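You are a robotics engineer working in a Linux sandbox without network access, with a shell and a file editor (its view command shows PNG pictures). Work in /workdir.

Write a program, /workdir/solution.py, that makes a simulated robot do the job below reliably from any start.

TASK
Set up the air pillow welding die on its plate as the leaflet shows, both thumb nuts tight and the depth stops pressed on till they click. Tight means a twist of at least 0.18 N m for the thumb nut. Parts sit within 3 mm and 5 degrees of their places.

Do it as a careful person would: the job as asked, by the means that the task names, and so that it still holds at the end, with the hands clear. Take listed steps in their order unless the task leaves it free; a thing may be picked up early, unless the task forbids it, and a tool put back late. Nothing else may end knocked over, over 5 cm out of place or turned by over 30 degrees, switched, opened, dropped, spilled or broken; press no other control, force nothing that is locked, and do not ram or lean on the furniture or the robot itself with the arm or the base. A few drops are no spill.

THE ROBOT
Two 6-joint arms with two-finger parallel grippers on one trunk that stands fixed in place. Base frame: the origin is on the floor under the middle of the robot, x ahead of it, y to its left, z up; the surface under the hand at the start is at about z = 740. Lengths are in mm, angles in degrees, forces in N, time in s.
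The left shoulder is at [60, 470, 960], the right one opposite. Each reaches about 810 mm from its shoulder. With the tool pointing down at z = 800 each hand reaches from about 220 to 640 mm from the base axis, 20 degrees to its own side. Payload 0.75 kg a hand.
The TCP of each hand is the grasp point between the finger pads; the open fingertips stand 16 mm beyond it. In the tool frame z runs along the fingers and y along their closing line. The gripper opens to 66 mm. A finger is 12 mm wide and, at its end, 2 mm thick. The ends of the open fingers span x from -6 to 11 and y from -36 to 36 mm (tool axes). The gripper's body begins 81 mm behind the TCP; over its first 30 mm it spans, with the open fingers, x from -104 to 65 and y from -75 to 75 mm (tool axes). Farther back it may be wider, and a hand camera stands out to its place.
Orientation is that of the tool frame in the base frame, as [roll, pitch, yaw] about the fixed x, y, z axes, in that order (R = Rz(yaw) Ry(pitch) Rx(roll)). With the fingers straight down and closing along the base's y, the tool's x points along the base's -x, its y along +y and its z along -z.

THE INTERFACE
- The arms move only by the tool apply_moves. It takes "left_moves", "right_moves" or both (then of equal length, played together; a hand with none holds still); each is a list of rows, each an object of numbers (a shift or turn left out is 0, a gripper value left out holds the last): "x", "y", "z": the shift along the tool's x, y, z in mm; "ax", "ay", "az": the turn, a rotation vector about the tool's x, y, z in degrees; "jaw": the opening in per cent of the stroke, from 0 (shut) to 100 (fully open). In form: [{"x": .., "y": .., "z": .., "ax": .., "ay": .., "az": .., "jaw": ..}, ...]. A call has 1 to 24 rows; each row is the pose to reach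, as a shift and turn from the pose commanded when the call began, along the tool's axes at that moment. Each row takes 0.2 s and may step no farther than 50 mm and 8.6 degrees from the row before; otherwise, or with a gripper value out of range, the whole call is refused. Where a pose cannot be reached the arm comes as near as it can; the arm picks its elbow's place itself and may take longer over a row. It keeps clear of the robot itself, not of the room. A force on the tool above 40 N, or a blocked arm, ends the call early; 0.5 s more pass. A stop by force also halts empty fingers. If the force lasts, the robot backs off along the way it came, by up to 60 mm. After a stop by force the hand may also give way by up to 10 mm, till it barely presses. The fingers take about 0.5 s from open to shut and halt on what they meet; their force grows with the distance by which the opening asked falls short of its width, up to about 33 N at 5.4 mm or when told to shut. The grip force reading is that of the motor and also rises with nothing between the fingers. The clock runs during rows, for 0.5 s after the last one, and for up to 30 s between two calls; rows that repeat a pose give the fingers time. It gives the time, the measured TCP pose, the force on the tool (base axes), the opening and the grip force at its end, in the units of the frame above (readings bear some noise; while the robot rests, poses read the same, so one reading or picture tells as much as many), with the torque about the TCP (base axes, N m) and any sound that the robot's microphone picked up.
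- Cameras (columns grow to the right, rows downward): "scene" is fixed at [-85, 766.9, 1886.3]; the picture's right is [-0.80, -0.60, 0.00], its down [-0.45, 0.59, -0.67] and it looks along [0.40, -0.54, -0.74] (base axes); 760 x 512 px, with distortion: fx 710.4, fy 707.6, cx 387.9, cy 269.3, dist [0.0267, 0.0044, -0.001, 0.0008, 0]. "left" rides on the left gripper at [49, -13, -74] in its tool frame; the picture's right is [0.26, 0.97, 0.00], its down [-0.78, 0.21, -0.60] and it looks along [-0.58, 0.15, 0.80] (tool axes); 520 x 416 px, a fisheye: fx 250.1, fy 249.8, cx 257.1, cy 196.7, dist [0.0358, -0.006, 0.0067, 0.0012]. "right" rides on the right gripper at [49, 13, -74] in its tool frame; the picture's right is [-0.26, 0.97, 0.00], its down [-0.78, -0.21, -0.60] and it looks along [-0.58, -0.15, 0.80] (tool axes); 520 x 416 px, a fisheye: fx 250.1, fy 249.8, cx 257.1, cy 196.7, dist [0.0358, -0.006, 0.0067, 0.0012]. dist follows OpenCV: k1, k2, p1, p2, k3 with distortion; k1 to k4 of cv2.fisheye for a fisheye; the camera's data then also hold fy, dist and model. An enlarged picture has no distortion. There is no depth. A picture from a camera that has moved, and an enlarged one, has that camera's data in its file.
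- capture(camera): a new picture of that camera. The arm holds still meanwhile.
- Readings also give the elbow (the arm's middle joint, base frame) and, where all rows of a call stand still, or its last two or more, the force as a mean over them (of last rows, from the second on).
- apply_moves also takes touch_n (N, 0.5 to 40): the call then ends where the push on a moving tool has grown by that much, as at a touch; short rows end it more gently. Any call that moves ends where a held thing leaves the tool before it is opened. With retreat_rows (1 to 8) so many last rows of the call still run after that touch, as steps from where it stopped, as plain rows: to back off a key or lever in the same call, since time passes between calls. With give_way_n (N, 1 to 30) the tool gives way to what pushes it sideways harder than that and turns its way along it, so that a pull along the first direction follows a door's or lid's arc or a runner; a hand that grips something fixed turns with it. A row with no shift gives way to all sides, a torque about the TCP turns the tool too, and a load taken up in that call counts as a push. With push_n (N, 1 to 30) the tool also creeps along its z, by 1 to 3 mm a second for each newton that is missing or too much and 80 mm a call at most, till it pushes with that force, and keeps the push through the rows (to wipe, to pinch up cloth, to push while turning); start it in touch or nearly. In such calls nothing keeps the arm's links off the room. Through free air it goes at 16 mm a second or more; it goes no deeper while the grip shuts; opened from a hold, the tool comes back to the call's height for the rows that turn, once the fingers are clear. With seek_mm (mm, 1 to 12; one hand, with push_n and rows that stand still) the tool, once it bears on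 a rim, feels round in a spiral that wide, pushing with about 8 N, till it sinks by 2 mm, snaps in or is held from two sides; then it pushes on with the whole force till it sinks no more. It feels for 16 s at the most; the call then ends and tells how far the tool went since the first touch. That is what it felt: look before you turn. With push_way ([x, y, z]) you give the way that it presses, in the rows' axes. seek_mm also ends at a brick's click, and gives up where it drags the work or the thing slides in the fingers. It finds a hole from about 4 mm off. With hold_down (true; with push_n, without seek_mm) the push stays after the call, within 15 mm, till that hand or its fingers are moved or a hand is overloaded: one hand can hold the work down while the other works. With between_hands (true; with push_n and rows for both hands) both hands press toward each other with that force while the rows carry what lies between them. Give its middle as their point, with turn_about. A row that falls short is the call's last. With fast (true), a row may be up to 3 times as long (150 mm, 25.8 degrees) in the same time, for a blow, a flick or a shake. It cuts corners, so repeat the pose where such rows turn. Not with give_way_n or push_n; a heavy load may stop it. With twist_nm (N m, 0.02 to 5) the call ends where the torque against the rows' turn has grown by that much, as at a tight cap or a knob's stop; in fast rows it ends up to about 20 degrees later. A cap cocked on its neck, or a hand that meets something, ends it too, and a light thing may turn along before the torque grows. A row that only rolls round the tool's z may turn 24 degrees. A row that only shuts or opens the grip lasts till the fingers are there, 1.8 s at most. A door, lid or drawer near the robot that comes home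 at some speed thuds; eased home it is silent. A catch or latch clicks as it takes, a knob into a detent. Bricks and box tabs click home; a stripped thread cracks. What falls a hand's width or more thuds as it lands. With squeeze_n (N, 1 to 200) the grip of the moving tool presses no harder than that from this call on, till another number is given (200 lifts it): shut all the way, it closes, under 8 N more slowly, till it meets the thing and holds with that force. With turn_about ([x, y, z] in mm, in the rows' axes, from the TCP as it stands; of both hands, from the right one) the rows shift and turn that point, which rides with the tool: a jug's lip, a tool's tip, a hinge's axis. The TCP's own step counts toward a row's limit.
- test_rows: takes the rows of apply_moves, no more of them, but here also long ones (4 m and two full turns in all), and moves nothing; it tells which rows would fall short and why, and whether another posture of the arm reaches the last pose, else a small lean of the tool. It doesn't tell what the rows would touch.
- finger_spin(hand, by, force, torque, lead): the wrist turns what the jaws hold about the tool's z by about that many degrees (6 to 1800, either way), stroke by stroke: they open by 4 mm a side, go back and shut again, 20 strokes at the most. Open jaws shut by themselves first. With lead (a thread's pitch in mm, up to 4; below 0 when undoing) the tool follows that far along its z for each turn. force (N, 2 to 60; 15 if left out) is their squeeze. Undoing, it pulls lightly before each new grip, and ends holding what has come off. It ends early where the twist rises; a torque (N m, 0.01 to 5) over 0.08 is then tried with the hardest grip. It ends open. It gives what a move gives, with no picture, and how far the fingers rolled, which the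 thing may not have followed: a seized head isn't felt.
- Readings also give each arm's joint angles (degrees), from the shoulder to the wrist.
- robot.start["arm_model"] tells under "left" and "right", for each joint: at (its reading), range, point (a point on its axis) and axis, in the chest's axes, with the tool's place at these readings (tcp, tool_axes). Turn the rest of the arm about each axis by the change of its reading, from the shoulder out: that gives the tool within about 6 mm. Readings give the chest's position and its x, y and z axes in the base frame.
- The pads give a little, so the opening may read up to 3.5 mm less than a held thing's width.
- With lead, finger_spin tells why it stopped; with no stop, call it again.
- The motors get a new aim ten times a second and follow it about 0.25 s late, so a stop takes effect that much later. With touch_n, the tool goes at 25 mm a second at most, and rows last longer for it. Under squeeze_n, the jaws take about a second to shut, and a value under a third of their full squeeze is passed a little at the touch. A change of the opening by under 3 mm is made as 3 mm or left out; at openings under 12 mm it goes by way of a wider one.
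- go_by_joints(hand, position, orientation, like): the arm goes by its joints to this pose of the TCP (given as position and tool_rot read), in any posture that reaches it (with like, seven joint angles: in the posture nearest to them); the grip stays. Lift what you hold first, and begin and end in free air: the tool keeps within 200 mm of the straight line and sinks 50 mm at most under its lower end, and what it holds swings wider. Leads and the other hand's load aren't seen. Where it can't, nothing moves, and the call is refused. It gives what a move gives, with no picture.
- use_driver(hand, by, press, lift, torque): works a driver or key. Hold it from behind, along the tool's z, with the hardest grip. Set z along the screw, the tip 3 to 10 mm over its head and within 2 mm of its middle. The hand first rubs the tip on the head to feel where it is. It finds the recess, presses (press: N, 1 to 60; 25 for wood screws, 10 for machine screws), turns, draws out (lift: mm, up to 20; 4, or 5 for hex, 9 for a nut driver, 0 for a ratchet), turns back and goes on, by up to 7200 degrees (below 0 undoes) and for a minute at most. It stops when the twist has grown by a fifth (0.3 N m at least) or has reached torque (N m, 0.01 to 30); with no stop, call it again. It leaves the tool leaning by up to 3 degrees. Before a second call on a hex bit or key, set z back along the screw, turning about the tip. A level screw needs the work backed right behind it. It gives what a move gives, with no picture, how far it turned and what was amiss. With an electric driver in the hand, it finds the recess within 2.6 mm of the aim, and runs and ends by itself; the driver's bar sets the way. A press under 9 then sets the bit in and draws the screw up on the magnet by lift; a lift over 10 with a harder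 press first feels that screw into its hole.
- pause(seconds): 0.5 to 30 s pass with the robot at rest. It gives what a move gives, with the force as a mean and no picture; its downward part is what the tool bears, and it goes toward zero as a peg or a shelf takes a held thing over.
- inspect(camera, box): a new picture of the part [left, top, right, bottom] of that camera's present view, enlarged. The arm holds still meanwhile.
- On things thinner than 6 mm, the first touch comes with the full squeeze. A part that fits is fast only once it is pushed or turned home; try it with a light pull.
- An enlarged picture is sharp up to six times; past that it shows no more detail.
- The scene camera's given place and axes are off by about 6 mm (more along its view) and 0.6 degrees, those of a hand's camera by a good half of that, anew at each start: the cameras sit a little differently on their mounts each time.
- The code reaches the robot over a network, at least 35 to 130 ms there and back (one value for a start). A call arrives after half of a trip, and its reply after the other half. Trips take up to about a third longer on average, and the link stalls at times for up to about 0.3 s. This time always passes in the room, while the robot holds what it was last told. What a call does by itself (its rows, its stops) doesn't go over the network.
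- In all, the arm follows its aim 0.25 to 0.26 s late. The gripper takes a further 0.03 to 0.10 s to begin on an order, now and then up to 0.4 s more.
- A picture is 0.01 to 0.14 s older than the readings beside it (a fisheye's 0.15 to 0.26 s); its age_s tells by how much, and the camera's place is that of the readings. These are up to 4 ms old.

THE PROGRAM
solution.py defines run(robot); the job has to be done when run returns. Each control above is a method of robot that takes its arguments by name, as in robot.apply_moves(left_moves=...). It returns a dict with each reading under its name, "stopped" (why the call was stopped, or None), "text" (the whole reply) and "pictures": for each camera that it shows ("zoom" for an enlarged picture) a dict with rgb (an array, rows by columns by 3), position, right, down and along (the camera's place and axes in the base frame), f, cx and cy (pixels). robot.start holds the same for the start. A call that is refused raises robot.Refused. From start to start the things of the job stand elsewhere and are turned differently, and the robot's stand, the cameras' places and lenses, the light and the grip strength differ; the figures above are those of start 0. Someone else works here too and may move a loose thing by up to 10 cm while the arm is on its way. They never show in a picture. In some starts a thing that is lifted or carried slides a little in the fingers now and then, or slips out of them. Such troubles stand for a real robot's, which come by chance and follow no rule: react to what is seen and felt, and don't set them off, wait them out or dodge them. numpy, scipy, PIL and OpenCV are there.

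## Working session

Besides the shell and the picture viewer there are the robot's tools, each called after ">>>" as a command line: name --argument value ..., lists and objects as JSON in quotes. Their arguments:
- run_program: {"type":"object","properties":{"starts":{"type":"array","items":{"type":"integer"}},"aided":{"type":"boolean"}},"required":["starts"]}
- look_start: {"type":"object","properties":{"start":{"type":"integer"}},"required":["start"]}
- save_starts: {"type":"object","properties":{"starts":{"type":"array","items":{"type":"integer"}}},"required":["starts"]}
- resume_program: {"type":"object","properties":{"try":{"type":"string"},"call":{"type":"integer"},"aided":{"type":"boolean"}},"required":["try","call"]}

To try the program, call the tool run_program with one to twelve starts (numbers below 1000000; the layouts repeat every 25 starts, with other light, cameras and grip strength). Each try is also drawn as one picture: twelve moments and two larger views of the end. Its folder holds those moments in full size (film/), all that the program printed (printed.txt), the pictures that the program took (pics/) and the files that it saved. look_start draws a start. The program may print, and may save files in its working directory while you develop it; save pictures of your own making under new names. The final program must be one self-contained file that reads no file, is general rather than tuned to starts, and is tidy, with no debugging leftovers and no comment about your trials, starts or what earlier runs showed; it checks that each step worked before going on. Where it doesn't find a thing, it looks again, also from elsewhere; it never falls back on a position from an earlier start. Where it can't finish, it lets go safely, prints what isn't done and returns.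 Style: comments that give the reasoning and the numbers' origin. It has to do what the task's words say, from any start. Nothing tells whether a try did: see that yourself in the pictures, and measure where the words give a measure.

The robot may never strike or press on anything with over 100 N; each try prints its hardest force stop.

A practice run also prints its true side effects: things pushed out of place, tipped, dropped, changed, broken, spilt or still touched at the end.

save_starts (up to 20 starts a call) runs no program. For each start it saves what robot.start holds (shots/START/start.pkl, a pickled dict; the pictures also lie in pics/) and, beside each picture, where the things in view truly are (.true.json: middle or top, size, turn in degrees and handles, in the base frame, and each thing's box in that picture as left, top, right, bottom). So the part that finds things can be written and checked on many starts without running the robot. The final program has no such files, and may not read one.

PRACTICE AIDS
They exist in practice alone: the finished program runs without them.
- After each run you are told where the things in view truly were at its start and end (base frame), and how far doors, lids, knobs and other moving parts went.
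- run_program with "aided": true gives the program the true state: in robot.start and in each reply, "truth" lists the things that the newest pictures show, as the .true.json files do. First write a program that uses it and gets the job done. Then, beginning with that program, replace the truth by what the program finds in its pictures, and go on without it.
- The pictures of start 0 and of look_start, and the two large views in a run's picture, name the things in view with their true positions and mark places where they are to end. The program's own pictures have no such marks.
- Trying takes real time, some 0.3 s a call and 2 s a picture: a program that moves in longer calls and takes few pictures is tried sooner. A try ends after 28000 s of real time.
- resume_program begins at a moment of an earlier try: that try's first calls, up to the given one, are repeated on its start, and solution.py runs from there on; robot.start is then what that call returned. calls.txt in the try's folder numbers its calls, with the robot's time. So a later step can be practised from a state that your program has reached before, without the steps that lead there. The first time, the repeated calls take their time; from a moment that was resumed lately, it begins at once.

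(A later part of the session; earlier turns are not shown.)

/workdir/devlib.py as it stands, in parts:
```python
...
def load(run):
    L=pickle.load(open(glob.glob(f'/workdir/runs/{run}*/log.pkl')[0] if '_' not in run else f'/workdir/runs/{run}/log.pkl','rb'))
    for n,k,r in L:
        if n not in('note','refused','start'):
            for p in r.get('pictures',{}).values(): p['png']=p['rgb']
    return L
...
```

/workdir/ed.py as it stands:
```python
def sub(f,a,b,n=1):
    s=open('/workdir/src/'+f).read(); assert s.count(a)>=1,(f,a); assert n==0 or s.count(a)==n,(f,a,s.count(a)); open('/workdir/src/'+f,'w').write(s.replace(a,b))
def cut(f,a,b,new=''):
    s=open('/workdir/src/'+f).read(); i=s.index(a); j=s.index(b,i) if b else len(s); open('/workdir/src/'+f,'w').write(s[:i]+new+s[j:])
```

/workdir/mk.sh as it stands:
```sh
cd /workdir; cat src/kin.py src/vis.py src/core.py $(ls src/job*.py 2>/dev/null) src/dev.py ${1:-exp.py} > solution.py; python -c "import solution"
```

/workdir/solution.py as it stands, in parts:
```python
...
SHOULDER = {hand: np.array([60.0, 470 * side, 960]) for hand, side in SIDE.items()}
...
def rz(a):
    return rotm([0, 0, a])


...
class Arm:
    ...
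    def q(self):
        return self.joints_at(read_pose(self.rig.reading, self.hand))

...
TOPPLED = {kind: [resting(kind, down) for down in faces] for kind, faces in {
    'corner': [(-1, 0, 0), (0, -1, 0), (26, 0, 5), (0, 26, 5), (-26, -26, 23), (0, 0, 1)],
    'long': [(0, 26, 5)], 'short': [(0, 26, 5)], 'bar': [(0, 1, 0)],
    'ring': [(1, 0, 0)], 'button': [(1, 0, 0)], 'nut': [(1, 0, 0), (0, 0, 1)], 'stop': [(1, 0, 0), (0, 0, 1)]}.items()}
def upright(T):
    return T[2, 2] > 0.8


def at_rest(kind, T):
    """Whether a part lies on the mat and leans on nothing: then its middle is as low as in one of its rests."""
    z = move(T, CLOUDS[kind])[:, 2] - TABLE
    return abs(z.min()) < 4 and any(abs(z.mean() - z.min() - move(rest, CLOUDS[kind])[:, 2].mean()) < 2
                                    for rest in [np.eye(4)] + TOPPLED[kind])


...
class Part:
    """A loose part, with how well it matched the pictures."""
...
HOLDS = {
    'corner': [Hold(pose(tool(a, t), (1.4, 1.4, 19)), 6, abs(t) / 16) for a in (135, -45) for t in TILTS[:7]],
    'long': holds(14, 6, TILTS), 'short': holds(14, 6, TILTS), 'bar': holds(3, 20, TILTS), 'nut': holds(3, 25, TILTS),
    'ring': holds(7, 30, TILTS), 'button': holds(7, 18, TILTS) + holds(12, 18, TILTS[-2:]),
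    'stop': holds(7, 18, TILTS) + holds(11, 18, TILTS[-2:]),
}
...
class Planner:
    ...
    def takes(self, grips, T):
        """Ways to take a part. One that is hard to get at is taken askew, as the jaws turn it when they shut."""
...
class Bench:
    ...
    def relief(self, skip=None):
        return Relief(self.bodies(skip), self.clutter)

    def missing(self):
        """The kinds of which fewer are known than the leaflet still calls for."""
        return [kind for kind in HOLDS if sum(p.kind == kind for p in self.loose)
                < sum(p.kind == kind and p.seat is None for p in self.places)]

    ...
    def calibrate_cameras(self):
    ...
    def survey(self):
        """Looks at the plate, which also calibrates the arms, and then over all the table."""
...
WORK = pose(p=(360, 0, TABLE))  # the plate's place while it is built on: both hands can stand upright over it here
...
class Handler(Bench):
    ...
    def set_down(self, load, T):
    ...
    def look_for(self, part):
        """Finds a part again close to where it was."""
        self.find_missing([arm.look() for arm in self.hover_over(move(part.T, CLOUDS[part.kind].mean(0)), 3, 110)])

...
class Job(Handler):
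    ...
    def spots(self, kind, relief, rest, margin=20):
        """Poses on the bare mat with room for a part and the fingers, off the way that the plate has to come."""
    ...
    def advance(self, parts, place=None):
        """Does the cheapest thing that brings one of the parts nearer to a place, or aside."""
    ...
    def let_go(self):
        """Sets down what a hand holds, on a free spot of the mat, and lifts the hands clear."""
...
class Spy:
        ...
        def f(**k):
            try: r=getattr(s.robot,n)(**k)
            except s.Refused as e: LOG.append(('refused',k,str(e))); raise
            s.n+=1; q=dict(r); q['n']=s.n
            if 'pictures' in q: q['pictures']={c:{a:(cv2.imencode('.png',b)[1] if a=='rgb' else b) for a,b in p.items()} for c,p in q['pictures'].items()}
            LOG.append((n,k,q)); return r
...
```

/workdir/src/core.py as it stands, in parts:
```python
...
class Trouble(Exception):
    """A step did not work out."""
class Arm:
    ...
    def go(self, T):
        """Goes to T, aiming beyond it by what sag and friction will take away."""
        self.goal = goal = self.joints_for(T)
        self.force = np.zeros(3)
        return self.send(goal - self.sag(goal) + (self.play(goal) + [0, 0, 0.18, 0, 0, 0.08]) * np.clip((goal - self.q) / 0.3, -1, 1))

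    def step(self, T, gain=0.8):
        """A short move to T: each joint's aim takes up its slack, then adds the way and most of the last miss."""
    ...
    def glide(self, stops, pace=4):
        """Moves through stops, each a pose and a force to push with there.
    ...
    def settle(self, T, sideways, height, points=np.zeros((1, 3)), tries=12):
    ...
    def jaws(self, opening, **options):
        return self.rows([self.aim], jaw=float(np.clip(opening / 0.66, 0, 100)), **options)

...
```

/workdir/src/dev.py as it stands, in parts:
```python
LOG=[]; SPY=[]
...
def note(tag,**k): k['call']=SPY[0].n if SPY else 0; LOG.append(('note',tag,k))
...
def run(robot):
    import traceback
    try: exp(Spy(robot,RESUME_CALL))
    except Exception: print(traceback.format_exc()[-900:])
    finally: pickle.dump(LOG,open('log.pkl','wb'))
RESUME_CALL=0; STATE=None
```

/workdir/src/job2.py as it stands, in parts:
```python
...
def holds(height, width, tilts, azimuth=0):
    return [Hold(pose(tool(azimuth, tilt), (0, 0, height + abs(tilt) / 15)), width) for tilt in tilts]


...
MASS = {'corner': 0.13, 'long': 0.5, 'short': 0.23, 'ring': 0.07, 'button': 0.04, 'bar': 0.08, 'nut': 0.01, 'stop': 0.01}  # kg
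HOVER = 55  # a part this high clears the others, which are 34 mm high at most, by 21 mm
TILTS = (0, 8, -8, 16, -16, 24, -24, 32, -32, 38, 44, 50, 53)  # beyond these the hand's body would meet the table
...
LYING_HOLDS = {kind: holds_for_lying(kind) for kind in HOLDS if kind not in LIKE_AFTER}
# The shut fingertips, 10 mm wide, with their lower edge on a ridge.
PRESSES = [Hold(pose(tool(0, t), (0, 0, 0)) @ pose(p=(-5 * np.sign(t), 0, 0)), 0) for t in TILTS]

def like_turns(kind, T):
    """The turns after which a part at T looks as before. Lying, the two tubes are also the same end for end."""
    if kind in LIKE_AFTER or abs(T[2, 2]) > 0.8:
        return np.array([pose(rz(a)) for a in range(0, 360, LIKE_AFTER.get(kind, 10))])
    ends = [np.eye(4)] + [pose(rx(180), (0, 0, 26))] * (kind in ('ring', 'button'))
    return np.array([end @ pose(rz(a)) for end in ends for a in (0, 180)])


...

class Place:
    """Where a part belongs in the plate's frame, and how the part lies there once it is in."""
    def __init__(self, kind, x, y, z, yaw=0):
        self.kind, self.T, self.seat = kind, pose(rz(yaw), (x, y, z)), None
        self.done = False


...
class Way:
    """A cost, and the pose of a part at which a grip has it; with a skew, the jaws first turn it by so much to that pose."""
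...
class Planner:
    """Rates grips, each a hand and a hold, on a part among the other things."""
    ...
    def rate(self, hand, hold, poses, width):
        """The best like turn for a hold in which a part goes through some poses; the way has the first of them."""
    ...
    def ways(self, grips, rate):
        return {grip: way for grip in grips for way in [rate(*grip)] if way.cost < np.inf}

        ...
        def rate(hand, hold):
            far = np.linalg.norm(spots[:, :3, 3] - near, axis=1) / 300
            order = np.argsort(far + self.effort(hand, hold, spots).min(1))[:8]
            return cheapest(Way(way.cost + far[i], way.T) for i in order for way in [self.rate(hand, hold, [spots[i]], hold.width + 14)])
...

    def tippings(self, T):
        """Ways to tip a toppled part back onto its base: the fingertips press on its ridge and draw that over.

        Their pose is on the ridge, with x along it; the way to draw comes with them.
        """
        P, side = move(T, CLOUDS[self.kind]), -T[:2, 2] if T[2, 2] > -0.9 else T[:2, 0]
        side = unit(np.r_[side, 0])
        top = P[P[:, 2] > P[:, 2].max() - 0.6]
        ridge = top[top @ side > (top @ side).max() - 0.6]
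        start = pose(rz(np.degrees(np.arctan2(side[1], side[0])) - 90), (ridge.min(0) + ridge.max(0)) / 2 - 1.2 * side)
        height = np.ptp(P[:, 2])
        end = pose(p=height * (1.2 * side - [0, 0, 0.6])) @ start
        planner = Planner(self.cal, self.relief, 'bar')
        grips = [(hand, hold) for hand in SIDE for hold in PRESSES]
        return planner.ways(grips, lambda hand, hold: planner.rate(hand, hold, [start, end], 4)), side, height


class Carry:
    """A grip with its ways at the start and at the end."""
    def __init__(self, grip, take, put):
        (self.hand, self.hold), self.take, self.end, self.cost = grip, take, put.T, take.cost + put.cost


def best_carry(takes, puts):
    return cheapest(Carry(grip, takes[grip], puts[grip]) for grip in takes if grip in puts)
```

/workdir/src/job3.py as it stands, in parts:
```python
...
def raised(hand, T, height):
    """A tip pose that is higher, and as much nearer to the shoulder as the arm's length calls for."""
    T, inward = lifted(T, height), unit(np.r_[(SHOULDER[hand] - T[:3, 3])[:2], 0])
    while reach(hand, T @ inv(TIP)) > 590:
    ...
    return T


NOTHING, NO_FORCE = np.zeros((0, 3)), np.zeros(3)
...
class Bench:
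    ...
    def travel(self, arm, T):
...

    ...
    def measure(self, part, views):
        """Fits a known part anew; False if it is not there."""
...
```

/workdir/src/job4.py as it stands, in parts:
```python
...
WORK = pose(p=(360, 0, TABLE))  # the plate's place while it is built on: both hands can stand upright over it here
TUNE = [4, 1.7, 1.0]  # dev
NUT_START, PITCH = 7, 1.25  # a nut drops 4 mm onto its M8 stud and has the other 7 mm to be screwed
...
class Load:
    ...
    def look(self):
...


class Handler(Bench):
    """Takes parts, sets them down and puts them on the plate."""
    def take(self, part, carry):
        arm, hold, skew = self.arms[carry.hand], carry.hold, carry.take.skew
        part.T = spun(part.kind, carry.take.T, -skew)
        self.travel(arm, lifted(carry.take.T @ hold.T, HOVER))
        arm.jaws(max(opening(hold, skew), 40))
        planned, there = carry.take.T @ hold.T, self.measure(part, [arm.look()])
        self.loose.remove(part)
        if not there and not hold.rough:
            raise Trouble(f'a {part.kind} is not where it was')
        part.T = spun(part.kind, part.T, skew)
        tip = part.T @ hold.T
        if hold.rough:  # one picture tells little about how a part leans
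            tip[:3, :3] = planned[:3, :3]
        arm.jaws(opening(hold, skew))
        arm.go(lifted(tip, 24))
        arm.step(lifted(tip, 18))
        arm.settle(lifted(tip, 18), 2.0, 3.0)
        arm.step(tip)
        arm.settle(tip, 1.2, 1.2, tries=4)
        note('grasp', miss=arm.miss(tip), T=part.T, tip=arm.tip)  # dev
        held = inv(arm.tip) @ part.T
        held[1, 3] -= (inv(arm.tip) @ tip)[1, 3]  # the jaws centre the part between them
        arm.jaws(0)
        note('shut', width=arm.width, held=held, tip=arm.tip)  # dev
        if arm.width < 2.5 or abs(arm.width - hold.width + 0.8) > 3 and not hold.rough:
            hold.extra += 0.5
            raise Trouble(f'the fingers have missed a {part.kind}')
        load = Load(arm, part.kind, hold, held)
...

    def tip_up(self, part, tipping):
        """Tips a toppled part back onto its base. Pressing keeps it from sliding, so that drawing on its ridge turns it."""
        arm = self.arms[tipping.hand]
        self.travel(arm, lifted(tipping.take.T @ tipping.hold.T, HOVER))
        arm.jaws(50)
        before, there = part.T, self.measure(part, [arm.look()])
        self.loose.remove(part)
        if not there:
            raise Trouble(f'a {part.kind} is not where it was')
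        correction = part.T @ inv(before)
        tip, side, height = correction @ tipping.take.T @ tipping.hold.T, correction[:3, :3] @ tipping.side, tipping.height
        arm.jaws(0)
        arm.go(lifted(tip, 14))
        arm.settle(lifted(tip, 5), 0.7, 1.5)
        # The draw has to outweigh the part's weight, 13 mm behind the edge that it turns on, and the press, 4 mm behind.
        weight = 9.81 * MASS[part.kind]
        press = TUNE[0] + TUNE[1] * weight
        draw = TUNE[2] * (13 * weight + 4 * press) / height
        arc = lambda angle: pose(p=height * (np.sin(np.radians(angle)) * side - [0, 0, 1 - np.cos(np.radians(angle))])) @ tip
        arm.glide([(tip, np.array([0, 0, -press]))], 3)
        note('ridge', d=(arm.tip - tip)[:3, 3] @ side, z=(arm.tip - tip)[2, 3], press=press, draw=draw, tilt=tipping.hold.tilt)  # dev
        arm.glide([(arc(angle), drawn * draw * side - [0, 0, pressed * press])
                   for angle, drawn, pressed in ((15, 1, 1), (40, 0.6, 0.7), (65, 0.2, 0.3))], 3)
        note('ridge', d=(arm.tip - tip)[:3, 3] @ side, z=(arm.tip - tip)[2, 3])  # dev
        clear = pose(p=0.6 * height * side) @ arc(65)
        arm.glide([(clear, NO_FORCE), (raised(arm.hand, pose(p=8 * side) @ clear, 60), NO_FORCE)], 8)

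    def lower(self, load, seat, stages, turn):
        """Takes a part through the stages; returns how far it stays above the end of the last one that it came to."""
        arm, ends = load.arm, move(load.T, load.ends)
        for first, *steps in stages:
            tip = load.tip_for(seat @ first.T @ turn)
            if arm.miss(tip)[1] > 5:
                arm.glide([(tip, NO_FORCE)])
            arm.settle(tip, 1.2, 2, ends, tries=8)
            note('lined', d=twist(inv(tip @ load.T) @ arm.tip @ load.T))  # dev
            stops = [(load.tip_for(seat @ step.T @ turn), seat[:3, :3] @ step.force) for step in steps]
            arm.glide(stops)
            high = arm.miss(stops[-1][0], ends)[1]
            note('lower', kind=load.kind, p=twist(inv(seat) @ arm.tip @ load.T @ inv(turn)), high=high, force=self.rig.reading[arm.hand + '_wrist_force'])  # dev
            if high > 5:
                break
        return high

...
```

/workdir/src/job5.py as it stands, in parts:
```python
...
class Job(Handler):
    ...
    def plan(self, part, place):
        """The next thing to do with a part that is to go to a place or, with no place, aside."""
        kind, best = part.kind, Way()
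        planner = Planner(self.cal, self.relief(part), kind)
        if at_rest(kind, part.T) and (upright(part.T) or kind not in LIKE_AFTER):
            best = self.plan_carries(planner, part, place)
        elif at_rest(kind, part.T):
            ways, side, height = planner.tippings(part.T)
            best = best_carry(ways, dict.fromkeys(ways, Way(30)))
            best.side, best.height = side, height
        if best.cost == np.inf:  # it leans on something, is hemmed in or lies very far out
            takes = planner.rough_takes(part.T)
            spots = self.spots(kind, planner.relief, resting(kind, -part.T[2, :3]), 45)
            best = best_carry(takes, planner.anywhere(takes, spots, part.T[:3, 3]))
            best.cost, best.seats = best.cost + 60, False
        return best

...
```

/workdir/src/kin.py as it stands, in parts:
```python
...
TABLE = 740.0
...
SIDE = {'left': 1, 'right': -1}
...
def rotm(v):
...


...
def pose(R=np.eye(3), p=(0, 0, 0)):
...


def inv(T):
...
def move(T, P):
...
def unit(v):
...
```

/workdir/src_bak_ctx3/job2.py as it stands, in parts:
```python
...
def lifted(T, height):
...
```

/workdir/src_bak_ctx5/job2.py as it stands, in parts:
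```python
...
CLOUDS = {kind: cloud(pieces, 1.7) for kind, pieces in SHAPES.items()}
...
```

```bash
cd /workdir && cp -r src src_bak_ctx7 && cat ed.py && cat t41.py && cat > /tmp/e1.py <<'EOF'
import sys; sys.path.insert(0,'/workdir')
from ed import *
cut('src/job2.py','# The shut fingertips, 10 mm wide','\n\n\ndef like_turns',"PUSHES = holds(0, 56, TILTS)  # the finger that does not push stays clear of a corner's diagonal, 48 mm")
cut('src/job2.py','    def tippings(self, T):','\n\n\nclass Carry','''    def tippings(self, tipping):
        """Ways to push a toppled part back onto its base; as on a bar, the hand may be either way round."""
        planner, poses = Planner(self.cal, self.relief, 'bar'), [tipping.at(0, -5), tipping.at(0.5, 12), tipping.at(1, 20)]
        return planner.ways(product(SIDE, PUSHES), lambda hand, hold: planner.rate(hand, hold, poses, hold.width))''')
sub('src/job2.py','''class Place:
''','''class Tipping:
    """How a toppled part is stood up: a fingertip pushes on its top and, by friction, takes that along on an arc
    about the edge of its base, until the part is well past its balance."""
    def __init__(self, kind, T, side=None):
        P = move(T, CLOUDS[kind])
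        self.side = unit(np.r_[-T[:2, 2] if T[2, 2] > -0.9 else T[:2, 0], 0])
        self.side = self.side if side is None else side  # dev
        self.axis, self.weight, along = np.cross([0, 0, 1], self.side), 9.81 * MASS[kind], P @ self.side
        touch = P[along < along.min() + 1.5].mean(0) - [0, 0, 1.4]
        touch += (along.min() - touch @ self.side) * self.side
        touch[2] = touch[2] if side is None else TABLE + 27  # dev
        edge = np.r_[touch[:2], TABLE] + (along[P[:, 2] < P[:, 2].min() + 3].max() - along.min()) * self.side
        self.spoke, self.middle = touch - edge, P.mean(0) - edge
        self.turn = np.degrees(np.arctan2(-self.middle @ self.side, self.middle[2])) + 25
        self.frame = pose(np.c_[-self.axis, self.side, [0, 0, 1]], edge + PUSHES[0].width / 2 * self.side)

    def at(self, share, ahead):
        """The pose between the fingertips after a share of the turn, if the part has slid so far ahead."""
        return pose(p=rotm(share * self.turn * self.axis) @ self.spoke + ahead * self.side) @ self.frame

    def force(self, share):
        """What lifts the part there, and a push towards the edge that gives the fingertip its grip."""
        R = rotm(share * self.turn * self.axis)
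        lift = self.weight * max(-R @ self.middle @ self.side, 0) / np.linalg.norm(self.spoke) * (share > 0)
        return R @ (lift * np.cross(self.axis, unit(self.spoke)) - (TUNE[0] + TUNE[1] * self.weight) * unit(self.spoke))


class Place:
''')
cut('src/job4.py','    def tip_up(self, part, tipping):','\n\n    def lower(','''    def tip_up(self, part, carry, side=None):
        arm = self.arms[carry.hand]
        grip = inv(Tipping(part.kind, part.T, side).at(0, -5)) @ carry.take.T @ carry.hold.T
        self.travel(arm, lifted(carry.take.T @ carry.hold.T, HOVER))
        arm.jaws(carry.hold.width)
        there = self.measure(part, [arm.look()])
        self.loose.remove(part)
        if not there:
            raise Trouble(f'a {part.kind} is not where it was')
        tipping, slid = Tipping(part.kind, part.T, side), 2
        self.descend(arm, tipping.at(0, -5) @ grip, 0.7)
        trace = []  # dev
        for share in np.linspace(0, 1, 8):
            goal = tipping.at(share, slid) @ grip
            arm.glide([(goal, tipping.force(share))])
            trace.append([(arm.tip - goal)[:3, 3] @ tipping.side, (arm.tip - goal)[2, 3], slid])  # dev
            if share < 0.5:  # as long as the push is flatter than the mat's friction angle, the part slides as well
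                slid = min(slid + TUNE[2] + max((arm.tip - goal)[:3, 3] @ tipping.side, 0), 25)
        note('ridge', trace=np.array(trace), tilt=carry.hold.tilt, kind=part.kind, T=part.T, side=tipping.side, hand=arm.hand, tune=list(TUNE), forced=side is not None)  # dev
        arm.glide([(lifted(arm.tip, 8), NO_FORCE), (raised(arm.hand, arm.tip, 35), NO_FORCE)], 8)
        part.T = pose(p=(slid + 15) * tipping.side) @ part.T''')
sub('src/job4.py','''        arm.go(lifted(tip, 24))
        arm.step(lifted(tip, 18))
        arm.settle(lifted(tip, 18), 2.0, 3.0)
        arm.step(tip)
        arm.settle(tip, 1.2, 1.2, tries=4)
''','''        self.descend(arm, tip, 1.2)
''')
sub('src/job4.py','''    def take(self, part, carry):
''','''    def descend(self, arm, tip, height):
        """Lines the fingers up over a part and brings them down round it, to within so many mm of their height."""
        arm.go(lifted(tip, 24))
        arm.step(lifted(tip, 18))
        arm.settle(lifted(tip, 18), 2.0, 3.0)
        arm.step(tip)
        arm.settle(tip, 1.2, height, tries=4)

    def take(self, part, carry):
''')
sub('src/job5.py','''            ways, side, height = planner.tippings(part.T)
            best = best_carry(ways, dict.fromkeys(ways, Way(30)))
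            best.side, best.height = side, height
''','''            ways = planner.tippings(Tipping(kind, part.T))
            best = best_carry(ways, dict.fromkeys(ways, Way(30)))
''')
EOF
python /tmp/e1.py && grep -n "PUSHES\|def like_turns" -A1 src/job2.py | head -30
```

```text
def sub(f,a,b,n=1):
    s=open('/workdir/src/'+f).read(); assert s.count(a)>=1,(f,a); assert n==0 or s.count(a)==n,(f,a,s.count(a)); open('/workdir/src/'+f,'w').write(s.replace(a,b))
def cut(f,a,b,new=''):
    s=open('/workdir/src/'+f).read(); i=s.index(a); j=s.index(b,i) if b else len(s); open('/workdir/src/'+f,'w').write(s[:i]+new+s[j:])
exec(open('devlib.py').read())
for d in sorted(glob.glob('runs/'+sys.argv[1]+'*')):
    L=load(d.split('/')[1]); N=[(k,r) for n,k,r in L if n=='note' and k in('plan','ridge','close')]
    for i,(k,r) in enumerate(N):
        if k=='plan' and r['end'] is None and i+3<len(N) and N[i+1][0]=='ridge':
            a,b,c=N[i+1][1],N[i+2][1],N[i+3][1]; T=r['T']; side=unit(-T[:2,2]); rad=unit(T[:2,3]-SHOULDER[r['hand']][:2])
            T1=c.get('T'); 
            if T1 is None: continue
            print(d[9:],r['call'],r['kind'][:5],r['hand'][0],'r%.0f rad%5.2f tilt%3d'%(np.linalg.norm(T[:2,3]-SHOULDER[r['hand']][:2]),side@rad,a['tilt']),'P%4.1f D%4.1f'%(a['press'],a['draw']),'| d%5.1f z%5.1f | d%5.1f z%5.1f'%(a['d'],a['z'],b['d'],b['z']),'| moved%5.1f'%((T1-T)[:2,3]@side),'UP' if T1[2,2]>.9 else 'over' if T1[:2,2]@T[:2,2]<0 else '')Traceback (most recent call last):
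  File "/tmp/e1.py", line 3, in <module>
    cut('src/job2.py','# The shut fingertips, 10 mm wide','\n\n\ndef like_turns',"PUSHES = holds(0, 56, TILTS)  # the finger that does not push stays clear of a corner's diagonal, 48 mm")
    ~~~^^^^^^^^^^^^^^^^^^^^^^^^^^^^^^^^^^^^^^^^^^^^^^^^^^^^^^^^^^^^^^^^^^^^^^^^^^^^^^^^^^^^^^^^^^^^^^^^^^^^^^^^^^^^^^^^^^^^^^^^^^^^^^^^^^^^^^^^^^^^^^^^^^^^^^^^^^^^^^^^^^^^^^^^^^^^^^^^^^^^
  File "/workdir/ed.py", line 4, in cut
    s=open('/workdir/src/'+f).read(); i=s.index(a); j=s.index(b,i) if b else len(s); open('/workdir/src/'+f,'w').write(s[:i]+new+s[j:])
      ~~~~^^^^^^^^^^^^^^^^^^^
FileNotFoundError: [Errno 2] No such file or directory: '/workdir/src/src/job2.py'
```

```bash
cd /workdir && sed -i "s#'src/job#'job#g" /tmp/e1.py && python /tmp/e1.py && cat > expA.py <<'EOF'
SETS=[(2,0.6,2),(3,1.0,2),(2,0.6,4),(1,0.4,3)]
def exp(robot):
    job=Job(robot); job.calibrate_cameras(); job.survey(); job.home=WORK; Job.at_work=lambda s:True
    seed=int(abs(robot.start['left_position'][0])*10)+int(abs(robot.start['right_position'][1])*10); rng=np.random.default_rng(seed); n=seed
    for kind in ['short','long','corner']*4:
        try:
            parts=[p for p in job.loose if p.kind==kind and upright(p.T)]
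            if not parts: continue
            part=min(parts,key=lambda p:p.T[0,3]); rel=job.relief(part); pl=Planner(job.cal,rel,kind)
            grips=[(h,hold) for h in SIDE for hold in HOLDS[kind]]; sp=job.spots(kind,rel,np.eye(4),60); sp=sp[sp[:,0,3]>330]; sp=sp[rng.permutation(len(sp))]; tk=pl.takes(grips,part.T)
            for i in range(len(sp)):
                c=best_carry(tk,pl.at(grips,sp[i]))
                if c.cost<5: break
            else: continue
            job.set_down(job.take(part,c),c.end); part=job.loose[-1]; arm=job.arms[c.hand]; arm.jaws(50); job.measure(part,[arm.look()])
            a=rng.choice([90,-90]) if kind!='corner' else rng.choice([0,90,180,270]); d=part.T[:3,:3]@rz(a)[:,0]; d=unit(d*[1,1,0])
            if kind=='corner':
                TUNE[:]=SETS[0]; ways=pl.tippings(Tipping(kind,part.T,d)); job.tip_up(part,best_carry(ways,dict.fromkeys(ways,Way(30))),d)
            else:
                tip=arm.tip; tip[:3,3]=part.T[:3,3]+[0,0,29]
                arm.jaws(0); arm.go(lifted(pose(p=-27*d)@tip,25)); arm.go(pose(p=-27*d)@tip); arm.glide([(pose(p=30*d+[0,0,3])@tip,2*d)],8); arm.go(lifted(arm.tip,50))
                job.loose.remove(part); part=Part(kind,pose(p=20*d)@part.T)
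            job.look_for(part); out=[]
            for i in range(4):
                if kind in job.missing(): out.append('lost'); job.survey()
                bad=[p for p in job.loose if not(upright(p.T) and at_rest(p.kind,p.T))]
                if not bad: out.append('UP' if kind not in job.missing() else 'LOST'); break
                p=bad[0]; out.append(f'{p.T[2,:3].round(1)}'.replace(' ','').replace('0.','.'))
                if i==3: job.loose.remove(p); job.places.remove([q for q in job.places if q.kind==p.kind][0]); break
                n+=1; TUNE[:]=SETS[n%4]; out.append('#'+str(n%4))
                try: job.advance([p])
                except Trouble as t: out.append(str(t)); job.let_go(); job.survey()
            print(kind,*out)
        except Trouble as t: print(kind,'T',t); job.let_go(); job.survey()
EOF
cat > t41.py <<'EOF'
exec(open('devlib.py').read())
for d in sorted(glob.glob('runs/'+sys.argv[1]+'*')):
    L=load(d.split('/')[1]); N=[(k,r) for n,k,r in L if n=='note' and k in('ridge','close')]
    for i,(k,r) in enumerate(N):
        if k=='ridge' and i+1<len(N):
            T=r['T']; side=r['side']; rad=unit(T[:2,3]-SHOULDER[r['hand']][:2]); T1=N[i+1][1].get('T')
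            if T1 is None: continue
            t=r['trace']; f=lambda v:' '.join('%d'%round(x) for x in v)
            print(d[9:],r['call'],r['kind'][:5],'F'*r['forced'],r['hand'][0],'r%.0f rad%.1f t%d'%(np.linalg.norm(T[:2,3]-SHOULDER[r['hand']][:2]),side[:2]@rad,r['tilt']),r['tune'],'d',f(t[:,0]),'z',f(t[:,1]),'slid%d'%t[-1,2],'mv%d'%((T1-T)[:2,3]@side[:2]),'UP' if T1[2,2]>.9 else 'over' if T1[:2,2]@T[:2,2]<-.1 else '')
EOF
sh mk.sh expA.py && python - <<'EOF'
import sys; sys.path.insert(0,'/workdir')
from solution import *
np.set_printoptions(precision=1,suppress=True)
TUNE[:]=2,.6,2
for kind in ('long','corner','bar'):
  for rest in TOPPLED[kind]:
    T=pose(p=(450,200,TABLE))@rest; t=Tipping(kind,T); print(kind,t.side,t.spoke,t.middle,round(t.turn),t.force(0),t.force(.3),t.force(1),np.linalg.det(t.frame))
EOF
```

```text
long [-0. -1.  0.] [ 0.  35.1  2. ] [-0.  14.6  6.5] 91 [ 0.  -4.9 -0.3] [ 0.  -5.  -1.3] [ 0.   0.4 -4.9] 1.0
corner [1. 0. 0.] [-34.   -0.   15.2] [-13.    0.2  16.8] 63 [ 2.5  0.  -1.1] [ 2.2  0.  -1.7] [ 0.1  0.  -2.8] 1.0
corner [-0.  1.  0.] [  0.  -34.   15.2] [  0.2 -13.   16.8] 63 [ 0.   2.5 -1.1] [ 0.   2.2 -1.7] [ 0.   0.1 -2.8] 1.0
corner [-1.  0.  0.] [39.6 -0.  23.3] [15.8 -8.4 16. ] 70 [-2.4  0.  -1.4] [-1.9  0.  -2. ] [ 0.5 -0.  -2.7] 1.0
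corner [-0. -1.  0.] [ 0.  39.6 23.3] [-8.4 15.8 16. ] 70 [ 0.  -2.4 -1.4] [ 0.  -1.9 -2. ] [ 0.   0.5 -2.7] 1.0
corner [0.7 0.7 0. ] [-27.9 -27.9   8.2] [-13.4 -13.4  17.4] 72 [ 1.9  1.9 -0.6] [ 1.8  1.8 -1.2] [ 0.2  0.2 -2.8] 1.0
corner [1. 0. 0.] [-29.    0.   19.3] [-12.2   5.6  21. ] 55 [ 2.3  0.  -1.5] [ 1.9  0.  -2. ] [ 0.1  0.  -2.8] 1.0
bar [-0. -1.  0.] [ 0.  10.   8.6] [-0.   5.5 10. ] 54 [ 0.  -1.9 -1.6] [ 0.  -1.5 -2. ] [ 0.   0.2 -2.5] 1.0
```

>>> run_program --starts '[1,8,9]'

```text
start 1: the program ran to its end; ended at 1378 s after 1012 calls; force stops 2, the hardest at 40 N; side effects: none; picture: runs/035_start1/film.png
truly, at the start (base frame, mm): die plate middle [555.0, 0.0, 759.0], turned -90.0 degrees; corner rule middle [383.0, 369.0, 757.0], turned -58.0 degrees; corner rule middle [537.0, 356.0, 757.0], turned 14.0 degrees; corner rule middle [446.0, -384.0, 757.0], turned -87.0 degrees; corner rule middle [543.0, -428.0, 757.0], turned 66.0 degrees; long rule middle [571.0, 236.0, 757.0], turned -3.0 degrees; short rule middle [424.0, -213.0, 757.0], turned 1.0 degrees; clamp bar middle [450.0, -274.0, 745.0], turned -69.0 degrees; long rule middle [503.0, 298.0, 757.0], turned -1.0 degrees; short rule middle [612.0, -227.0, 757.0], turned 6.0 degrees; clamp bar middle [525.0, -335.0, 745.0], turned -90.0 degrees; valve ring middle [557.0, 446.0, 753.0], turned -114.0 degrees; quilting button middle [474.0, 426.0, 753.0], turned -88.0 degrees; quilting button middle [695.0, 145.0, 753.0], turned -86.0 degrees; quilting button middle [618.0, -289.0, 753.0], turned -123.0 degrees; thumb nut middle [682.0, 340.0, 747.0], turned -123.0 degrees
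truly, at the end (base frame, mm): die plate middle [555.0, 0.0, 759.0], turned -90.0 degrees; corner rule middle [380.0, 250.0, 757.0], turned -11.0 degrees; corner rule middle [537.0, 356.0, 757.0], turned 14.0 degrees; corner rule middle [446.0, -384.0, 757.0], turned -87.0 degrees; corner rule middle [543.0, -428.0, 757.0], turned 66.0 degrees; long rule middle [385.0, -25.0, 746.0], turned -89.0 degrees; short rule middle [356.0, -486.0, 746.0], turned 2.0 degrees; clamp bar middle [450.0, -274.0, 745.0], turned -69.0 degrees; long rule middle [278.0, 98.0, 746.0], turned -95.0 degrees; short rule middle [340.0, -149.0, 746.0], turned 88.0 degrees; clamp bar middle [525.0, -335.0, 745.0], turned -90.0 degrees; valve ring middle [557.0, 446.0, 753.0], turned -114.0 degrees; quilting button middle [474.0, 426.0, 753.0], turned -88.0 degrees; quilting button middle [695.0, 145.0, 753.0], turned -86.0 degrees; quilting button middle [618.0, -289.0, 753.0], turned -123.0 degrees; thumb nut middle [682.0, 340.0, 747.0], turned -123.0 degrees
short [-.-1.-.2] #1 [-.-1.-.2] #2 [-.-1.-.2] #3 [-.-1.-.2]
long [-.-1.-.2] #0 [-.-1.-.2] #1 [.-1.-.2] #2 [.-1.-.2]
corner T a corner is not where it was
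short [.-1.-.2] #3 [-.-1.-.2] #0 [.-1.-.2] #1 [-.-1.-.2]
long [-.-1.-.2] #2 [-.-1.-.2] #3 the fingers have missed a long [.-1.-.2] #0 [.-1.-.2]
corner UP
corner UP
corner UP

start 8: the program ran to its end; ended at 1325 s after 1015 calls; force stops 2, the hardest at 42 N; side effects: none; picture: runs/035_start8/film.png
truly, at the start (base frame, mm): die plate middle [555.0, 0.0, 759.0], turned -90.0 degrees; corner rule middle [422.0, 366.0, 757.0], turned -111.0 degrees; corner rule middle [510.0, 342.0, 757.0], turned 2.0 degrees; corner rule middle [416.0, -407.0, 757.0], turned -119.0 degrees; corner rule middle [594.0, -441.0, 757.0], turned 59.0 degrees; long rule middle [554.0, 225.0, 757.0], turned 6.0 degrees; short rule middle [402.0, -224.0, 757.0], turned -22.0 degrees; clamp bar middle [491.0, -297.0, 745.0], turned -89.0 degrees; long rule middle [488.0, 285.0, 757.0], turned -1.0 degrees; short rule middle [666.0, -216.0, 757.0], turned 26.0 degrees; clamp bar middle [531.0, -364.0, 745.0], turned -92.0 degrees; valve ring middle [580.0, 389.0, 753.0], turned -82.0 degrees; quilting button middle [546.0, 433.0, 753.0], turned -71.0 degrees; quilting button middle [726.0, 226.0, 753.0], turned -109.0 degrees; quilting button middle [629.0, -315.0, 753.0], turned -85.0 degrees; thumb nut middle [729.0, 300.0, 747.0], turned -108.0 degrees
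truly, at the end (base frame, mm): die plate middle [555.0, 0.0, 759.0], turned -90.0 degrees; corner rule middle [422.0, 366.0, 757.0], turned -111.0 degrees; corner rule middle [510.0, 342.0, 757.0], turned 2.0 degrees; corner rule middle [373.0, 19.0, 757.0], turned 82.0 degrees; corner rule middle [594.0, -441.0, 757.0], turned 59.0 degrees; long rule middle [360.0, 478.0, 746.0], turned 1.0 degrees; short rule middle [313.0, -210.0, 746.0], turned 101.0 degrees; clamp bar middle [491.0, -297.0, 745.0], turned -89.0 degrees; long rule middle [351.0, -110.0, 746.0], turned 101.0 degrees; short rule middle [358.0, 93.0, 746.0], turned 90.0 degrees; clamp bar middle [531.0, -364.0, 745.0], turned -92.0 degrees; valve ring middle [580.0, 389.0, 753.0], turned -82.0 degrees; quilting button middle [546.0, 433.0, 753.0], turned -71.0 degrees; quilting button middle [726.0, 226.0, 753.0], turned -109.0 degrees; quilting button middle [629.0, -315.0, 753.0], turned -85.0 degrees; thumb nut middle [729.0, 300.0, 747.0], turned -108.0 degrees
short [-.-1.-.2] #1 [.-1.-.2] #2 [-.-1.-.2] #3 [.-1.-.2]
long [-.-1.-.2] #0 [-.-1.-.2] #1 [-.1-.8-.6] #2 the fingers have missed a long [-.-1.-.2]
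corner UP
short [-.-1.-.2] #3 [-.-1.-.2] #0 [-.-1.-.2] #1 [.-1.-.2]
long [.-1.-.2] #2 [-.-1.-.2] #3 [-.1.-.2] #0 [.-1.-.2]
corner UP
corner UP
corner UP

start 9: the program ran to its end; ended at 1481 s after 1100 calls; force stops 2, the hardest at 40 N; side effects: none; picture: runs/035_start9/film.png
truly, at the start (base frame, mm): die plate middle [555.0, 0.0, 759.0], turned -90.0 degrees; corner rule middle [419.0, 366.0, 757.0], turned -110.0 degrees; corner rule middle [564.0, 333.0, 757.0], turned 1.0 degrees; corner rule middle [388.0, -270.0, 757.0], turned -112.0 degrees; corner rule middle [530.0, -443.0, 757.0], turned 112.0 degrees; long rule middle [473.0, 223.0, 757.0], turned -13.0 degrees; short rule middle [443.0, -210.0, 757.0], turned -6.0 degrees; clamp bar middle [506.0, -296.0, 745.0], turned -89.0 degrees; long rule middle [552.0, 280.0, 757.0], turned 0.0 degrees; short rule middle [666.0, -244.0, 757.0], turned 7.0 degrees; clamp bar middle [499.0, -370.0, 745.0], turned -107.0 degrees; valve ring middle [554.0, 438.0, 753.0], turned -88.0 degrees; quilting button middle [469.0, 324.0, 753.0], turned -84.0 degrees; quilting button middle [698.0, 217.0, 753.0], turned -123.0 degrees; quilting button middle [546.0, -222.0, 753.0], turned -90.0 degrees; thumb nut middle [629.0, 331.0, 747.0], turned -120.0 degrees
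truly, at the end (base frame, mm): die plate middle [561.0, 3.0, 759.0], turned -91.0 degrees; corner rule middle [442.0, 482.0, 761.0], turned -131.0 degrees; corner rule middle [564.0, 333.0, 757.0], turned 1.0 degrees; corner rule middle [639.0, -451.0, 757.0], turned 160.0 degrees; corner rule middle [530.0, -443.0, 757.0], turned 112.0 degrees; long rule middle [266.0, -69.0, 746.0], turned -51.0 degrees; short rule middle [411.0, -21.0, 746.0], turned -91.0 degrees; clamp bar middle [506.0, -296.0, 745.0], turned -89.0 degrees; long rule middle [389.0, 467.0, 746.0], turned -134.0 degrees; short rule middle [366.0, -259.0, 746.0], turned -136.0 degrees; clamp bar middle [499.0, -370.0, 745.0], turned -107.0 degrees; valve ring middle [554.0, 438.0, 753.0], turned -88.0 degrees; quilting button middle [469.0, 324.0, 753.0], turned -84.0 degrees; quilting button middle [698.0, 217.0, 753.0], turned -123.0 degrees; quilting button middle [546.0, -222.0, 753.0], turned -90.0 degrees; thumb nut middle [629.0, 331.0, 747.0], turned -120.0 degrees
short [.-1.-.2] #0 [-.-1.-.2] #1 [.-1.-.2] #2 [.-1.-.2]
long [-.-.1-1.] #3 [.-1.-.2] #0 [.-1.-.2] #1 [-.-1.-.2]
corner UP
short T a short has slipped out of the fingers
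long [-.-1.-.2] #2 [-.-1.-.2] #3 [.-1.-.2] #0 [.-1.-.2]
corner [-.-1.-.2] #1 [-.-1.-.2] #2 [-.-1.-.2] #3 [-.-1.-.2]
corner UP
solution.py:69: RuntimeWarning: invalid value encountered in divide
  return v / np.linalg.norm(v, axis=-1, keepdims=True)
corner T a corner is not where it was
```

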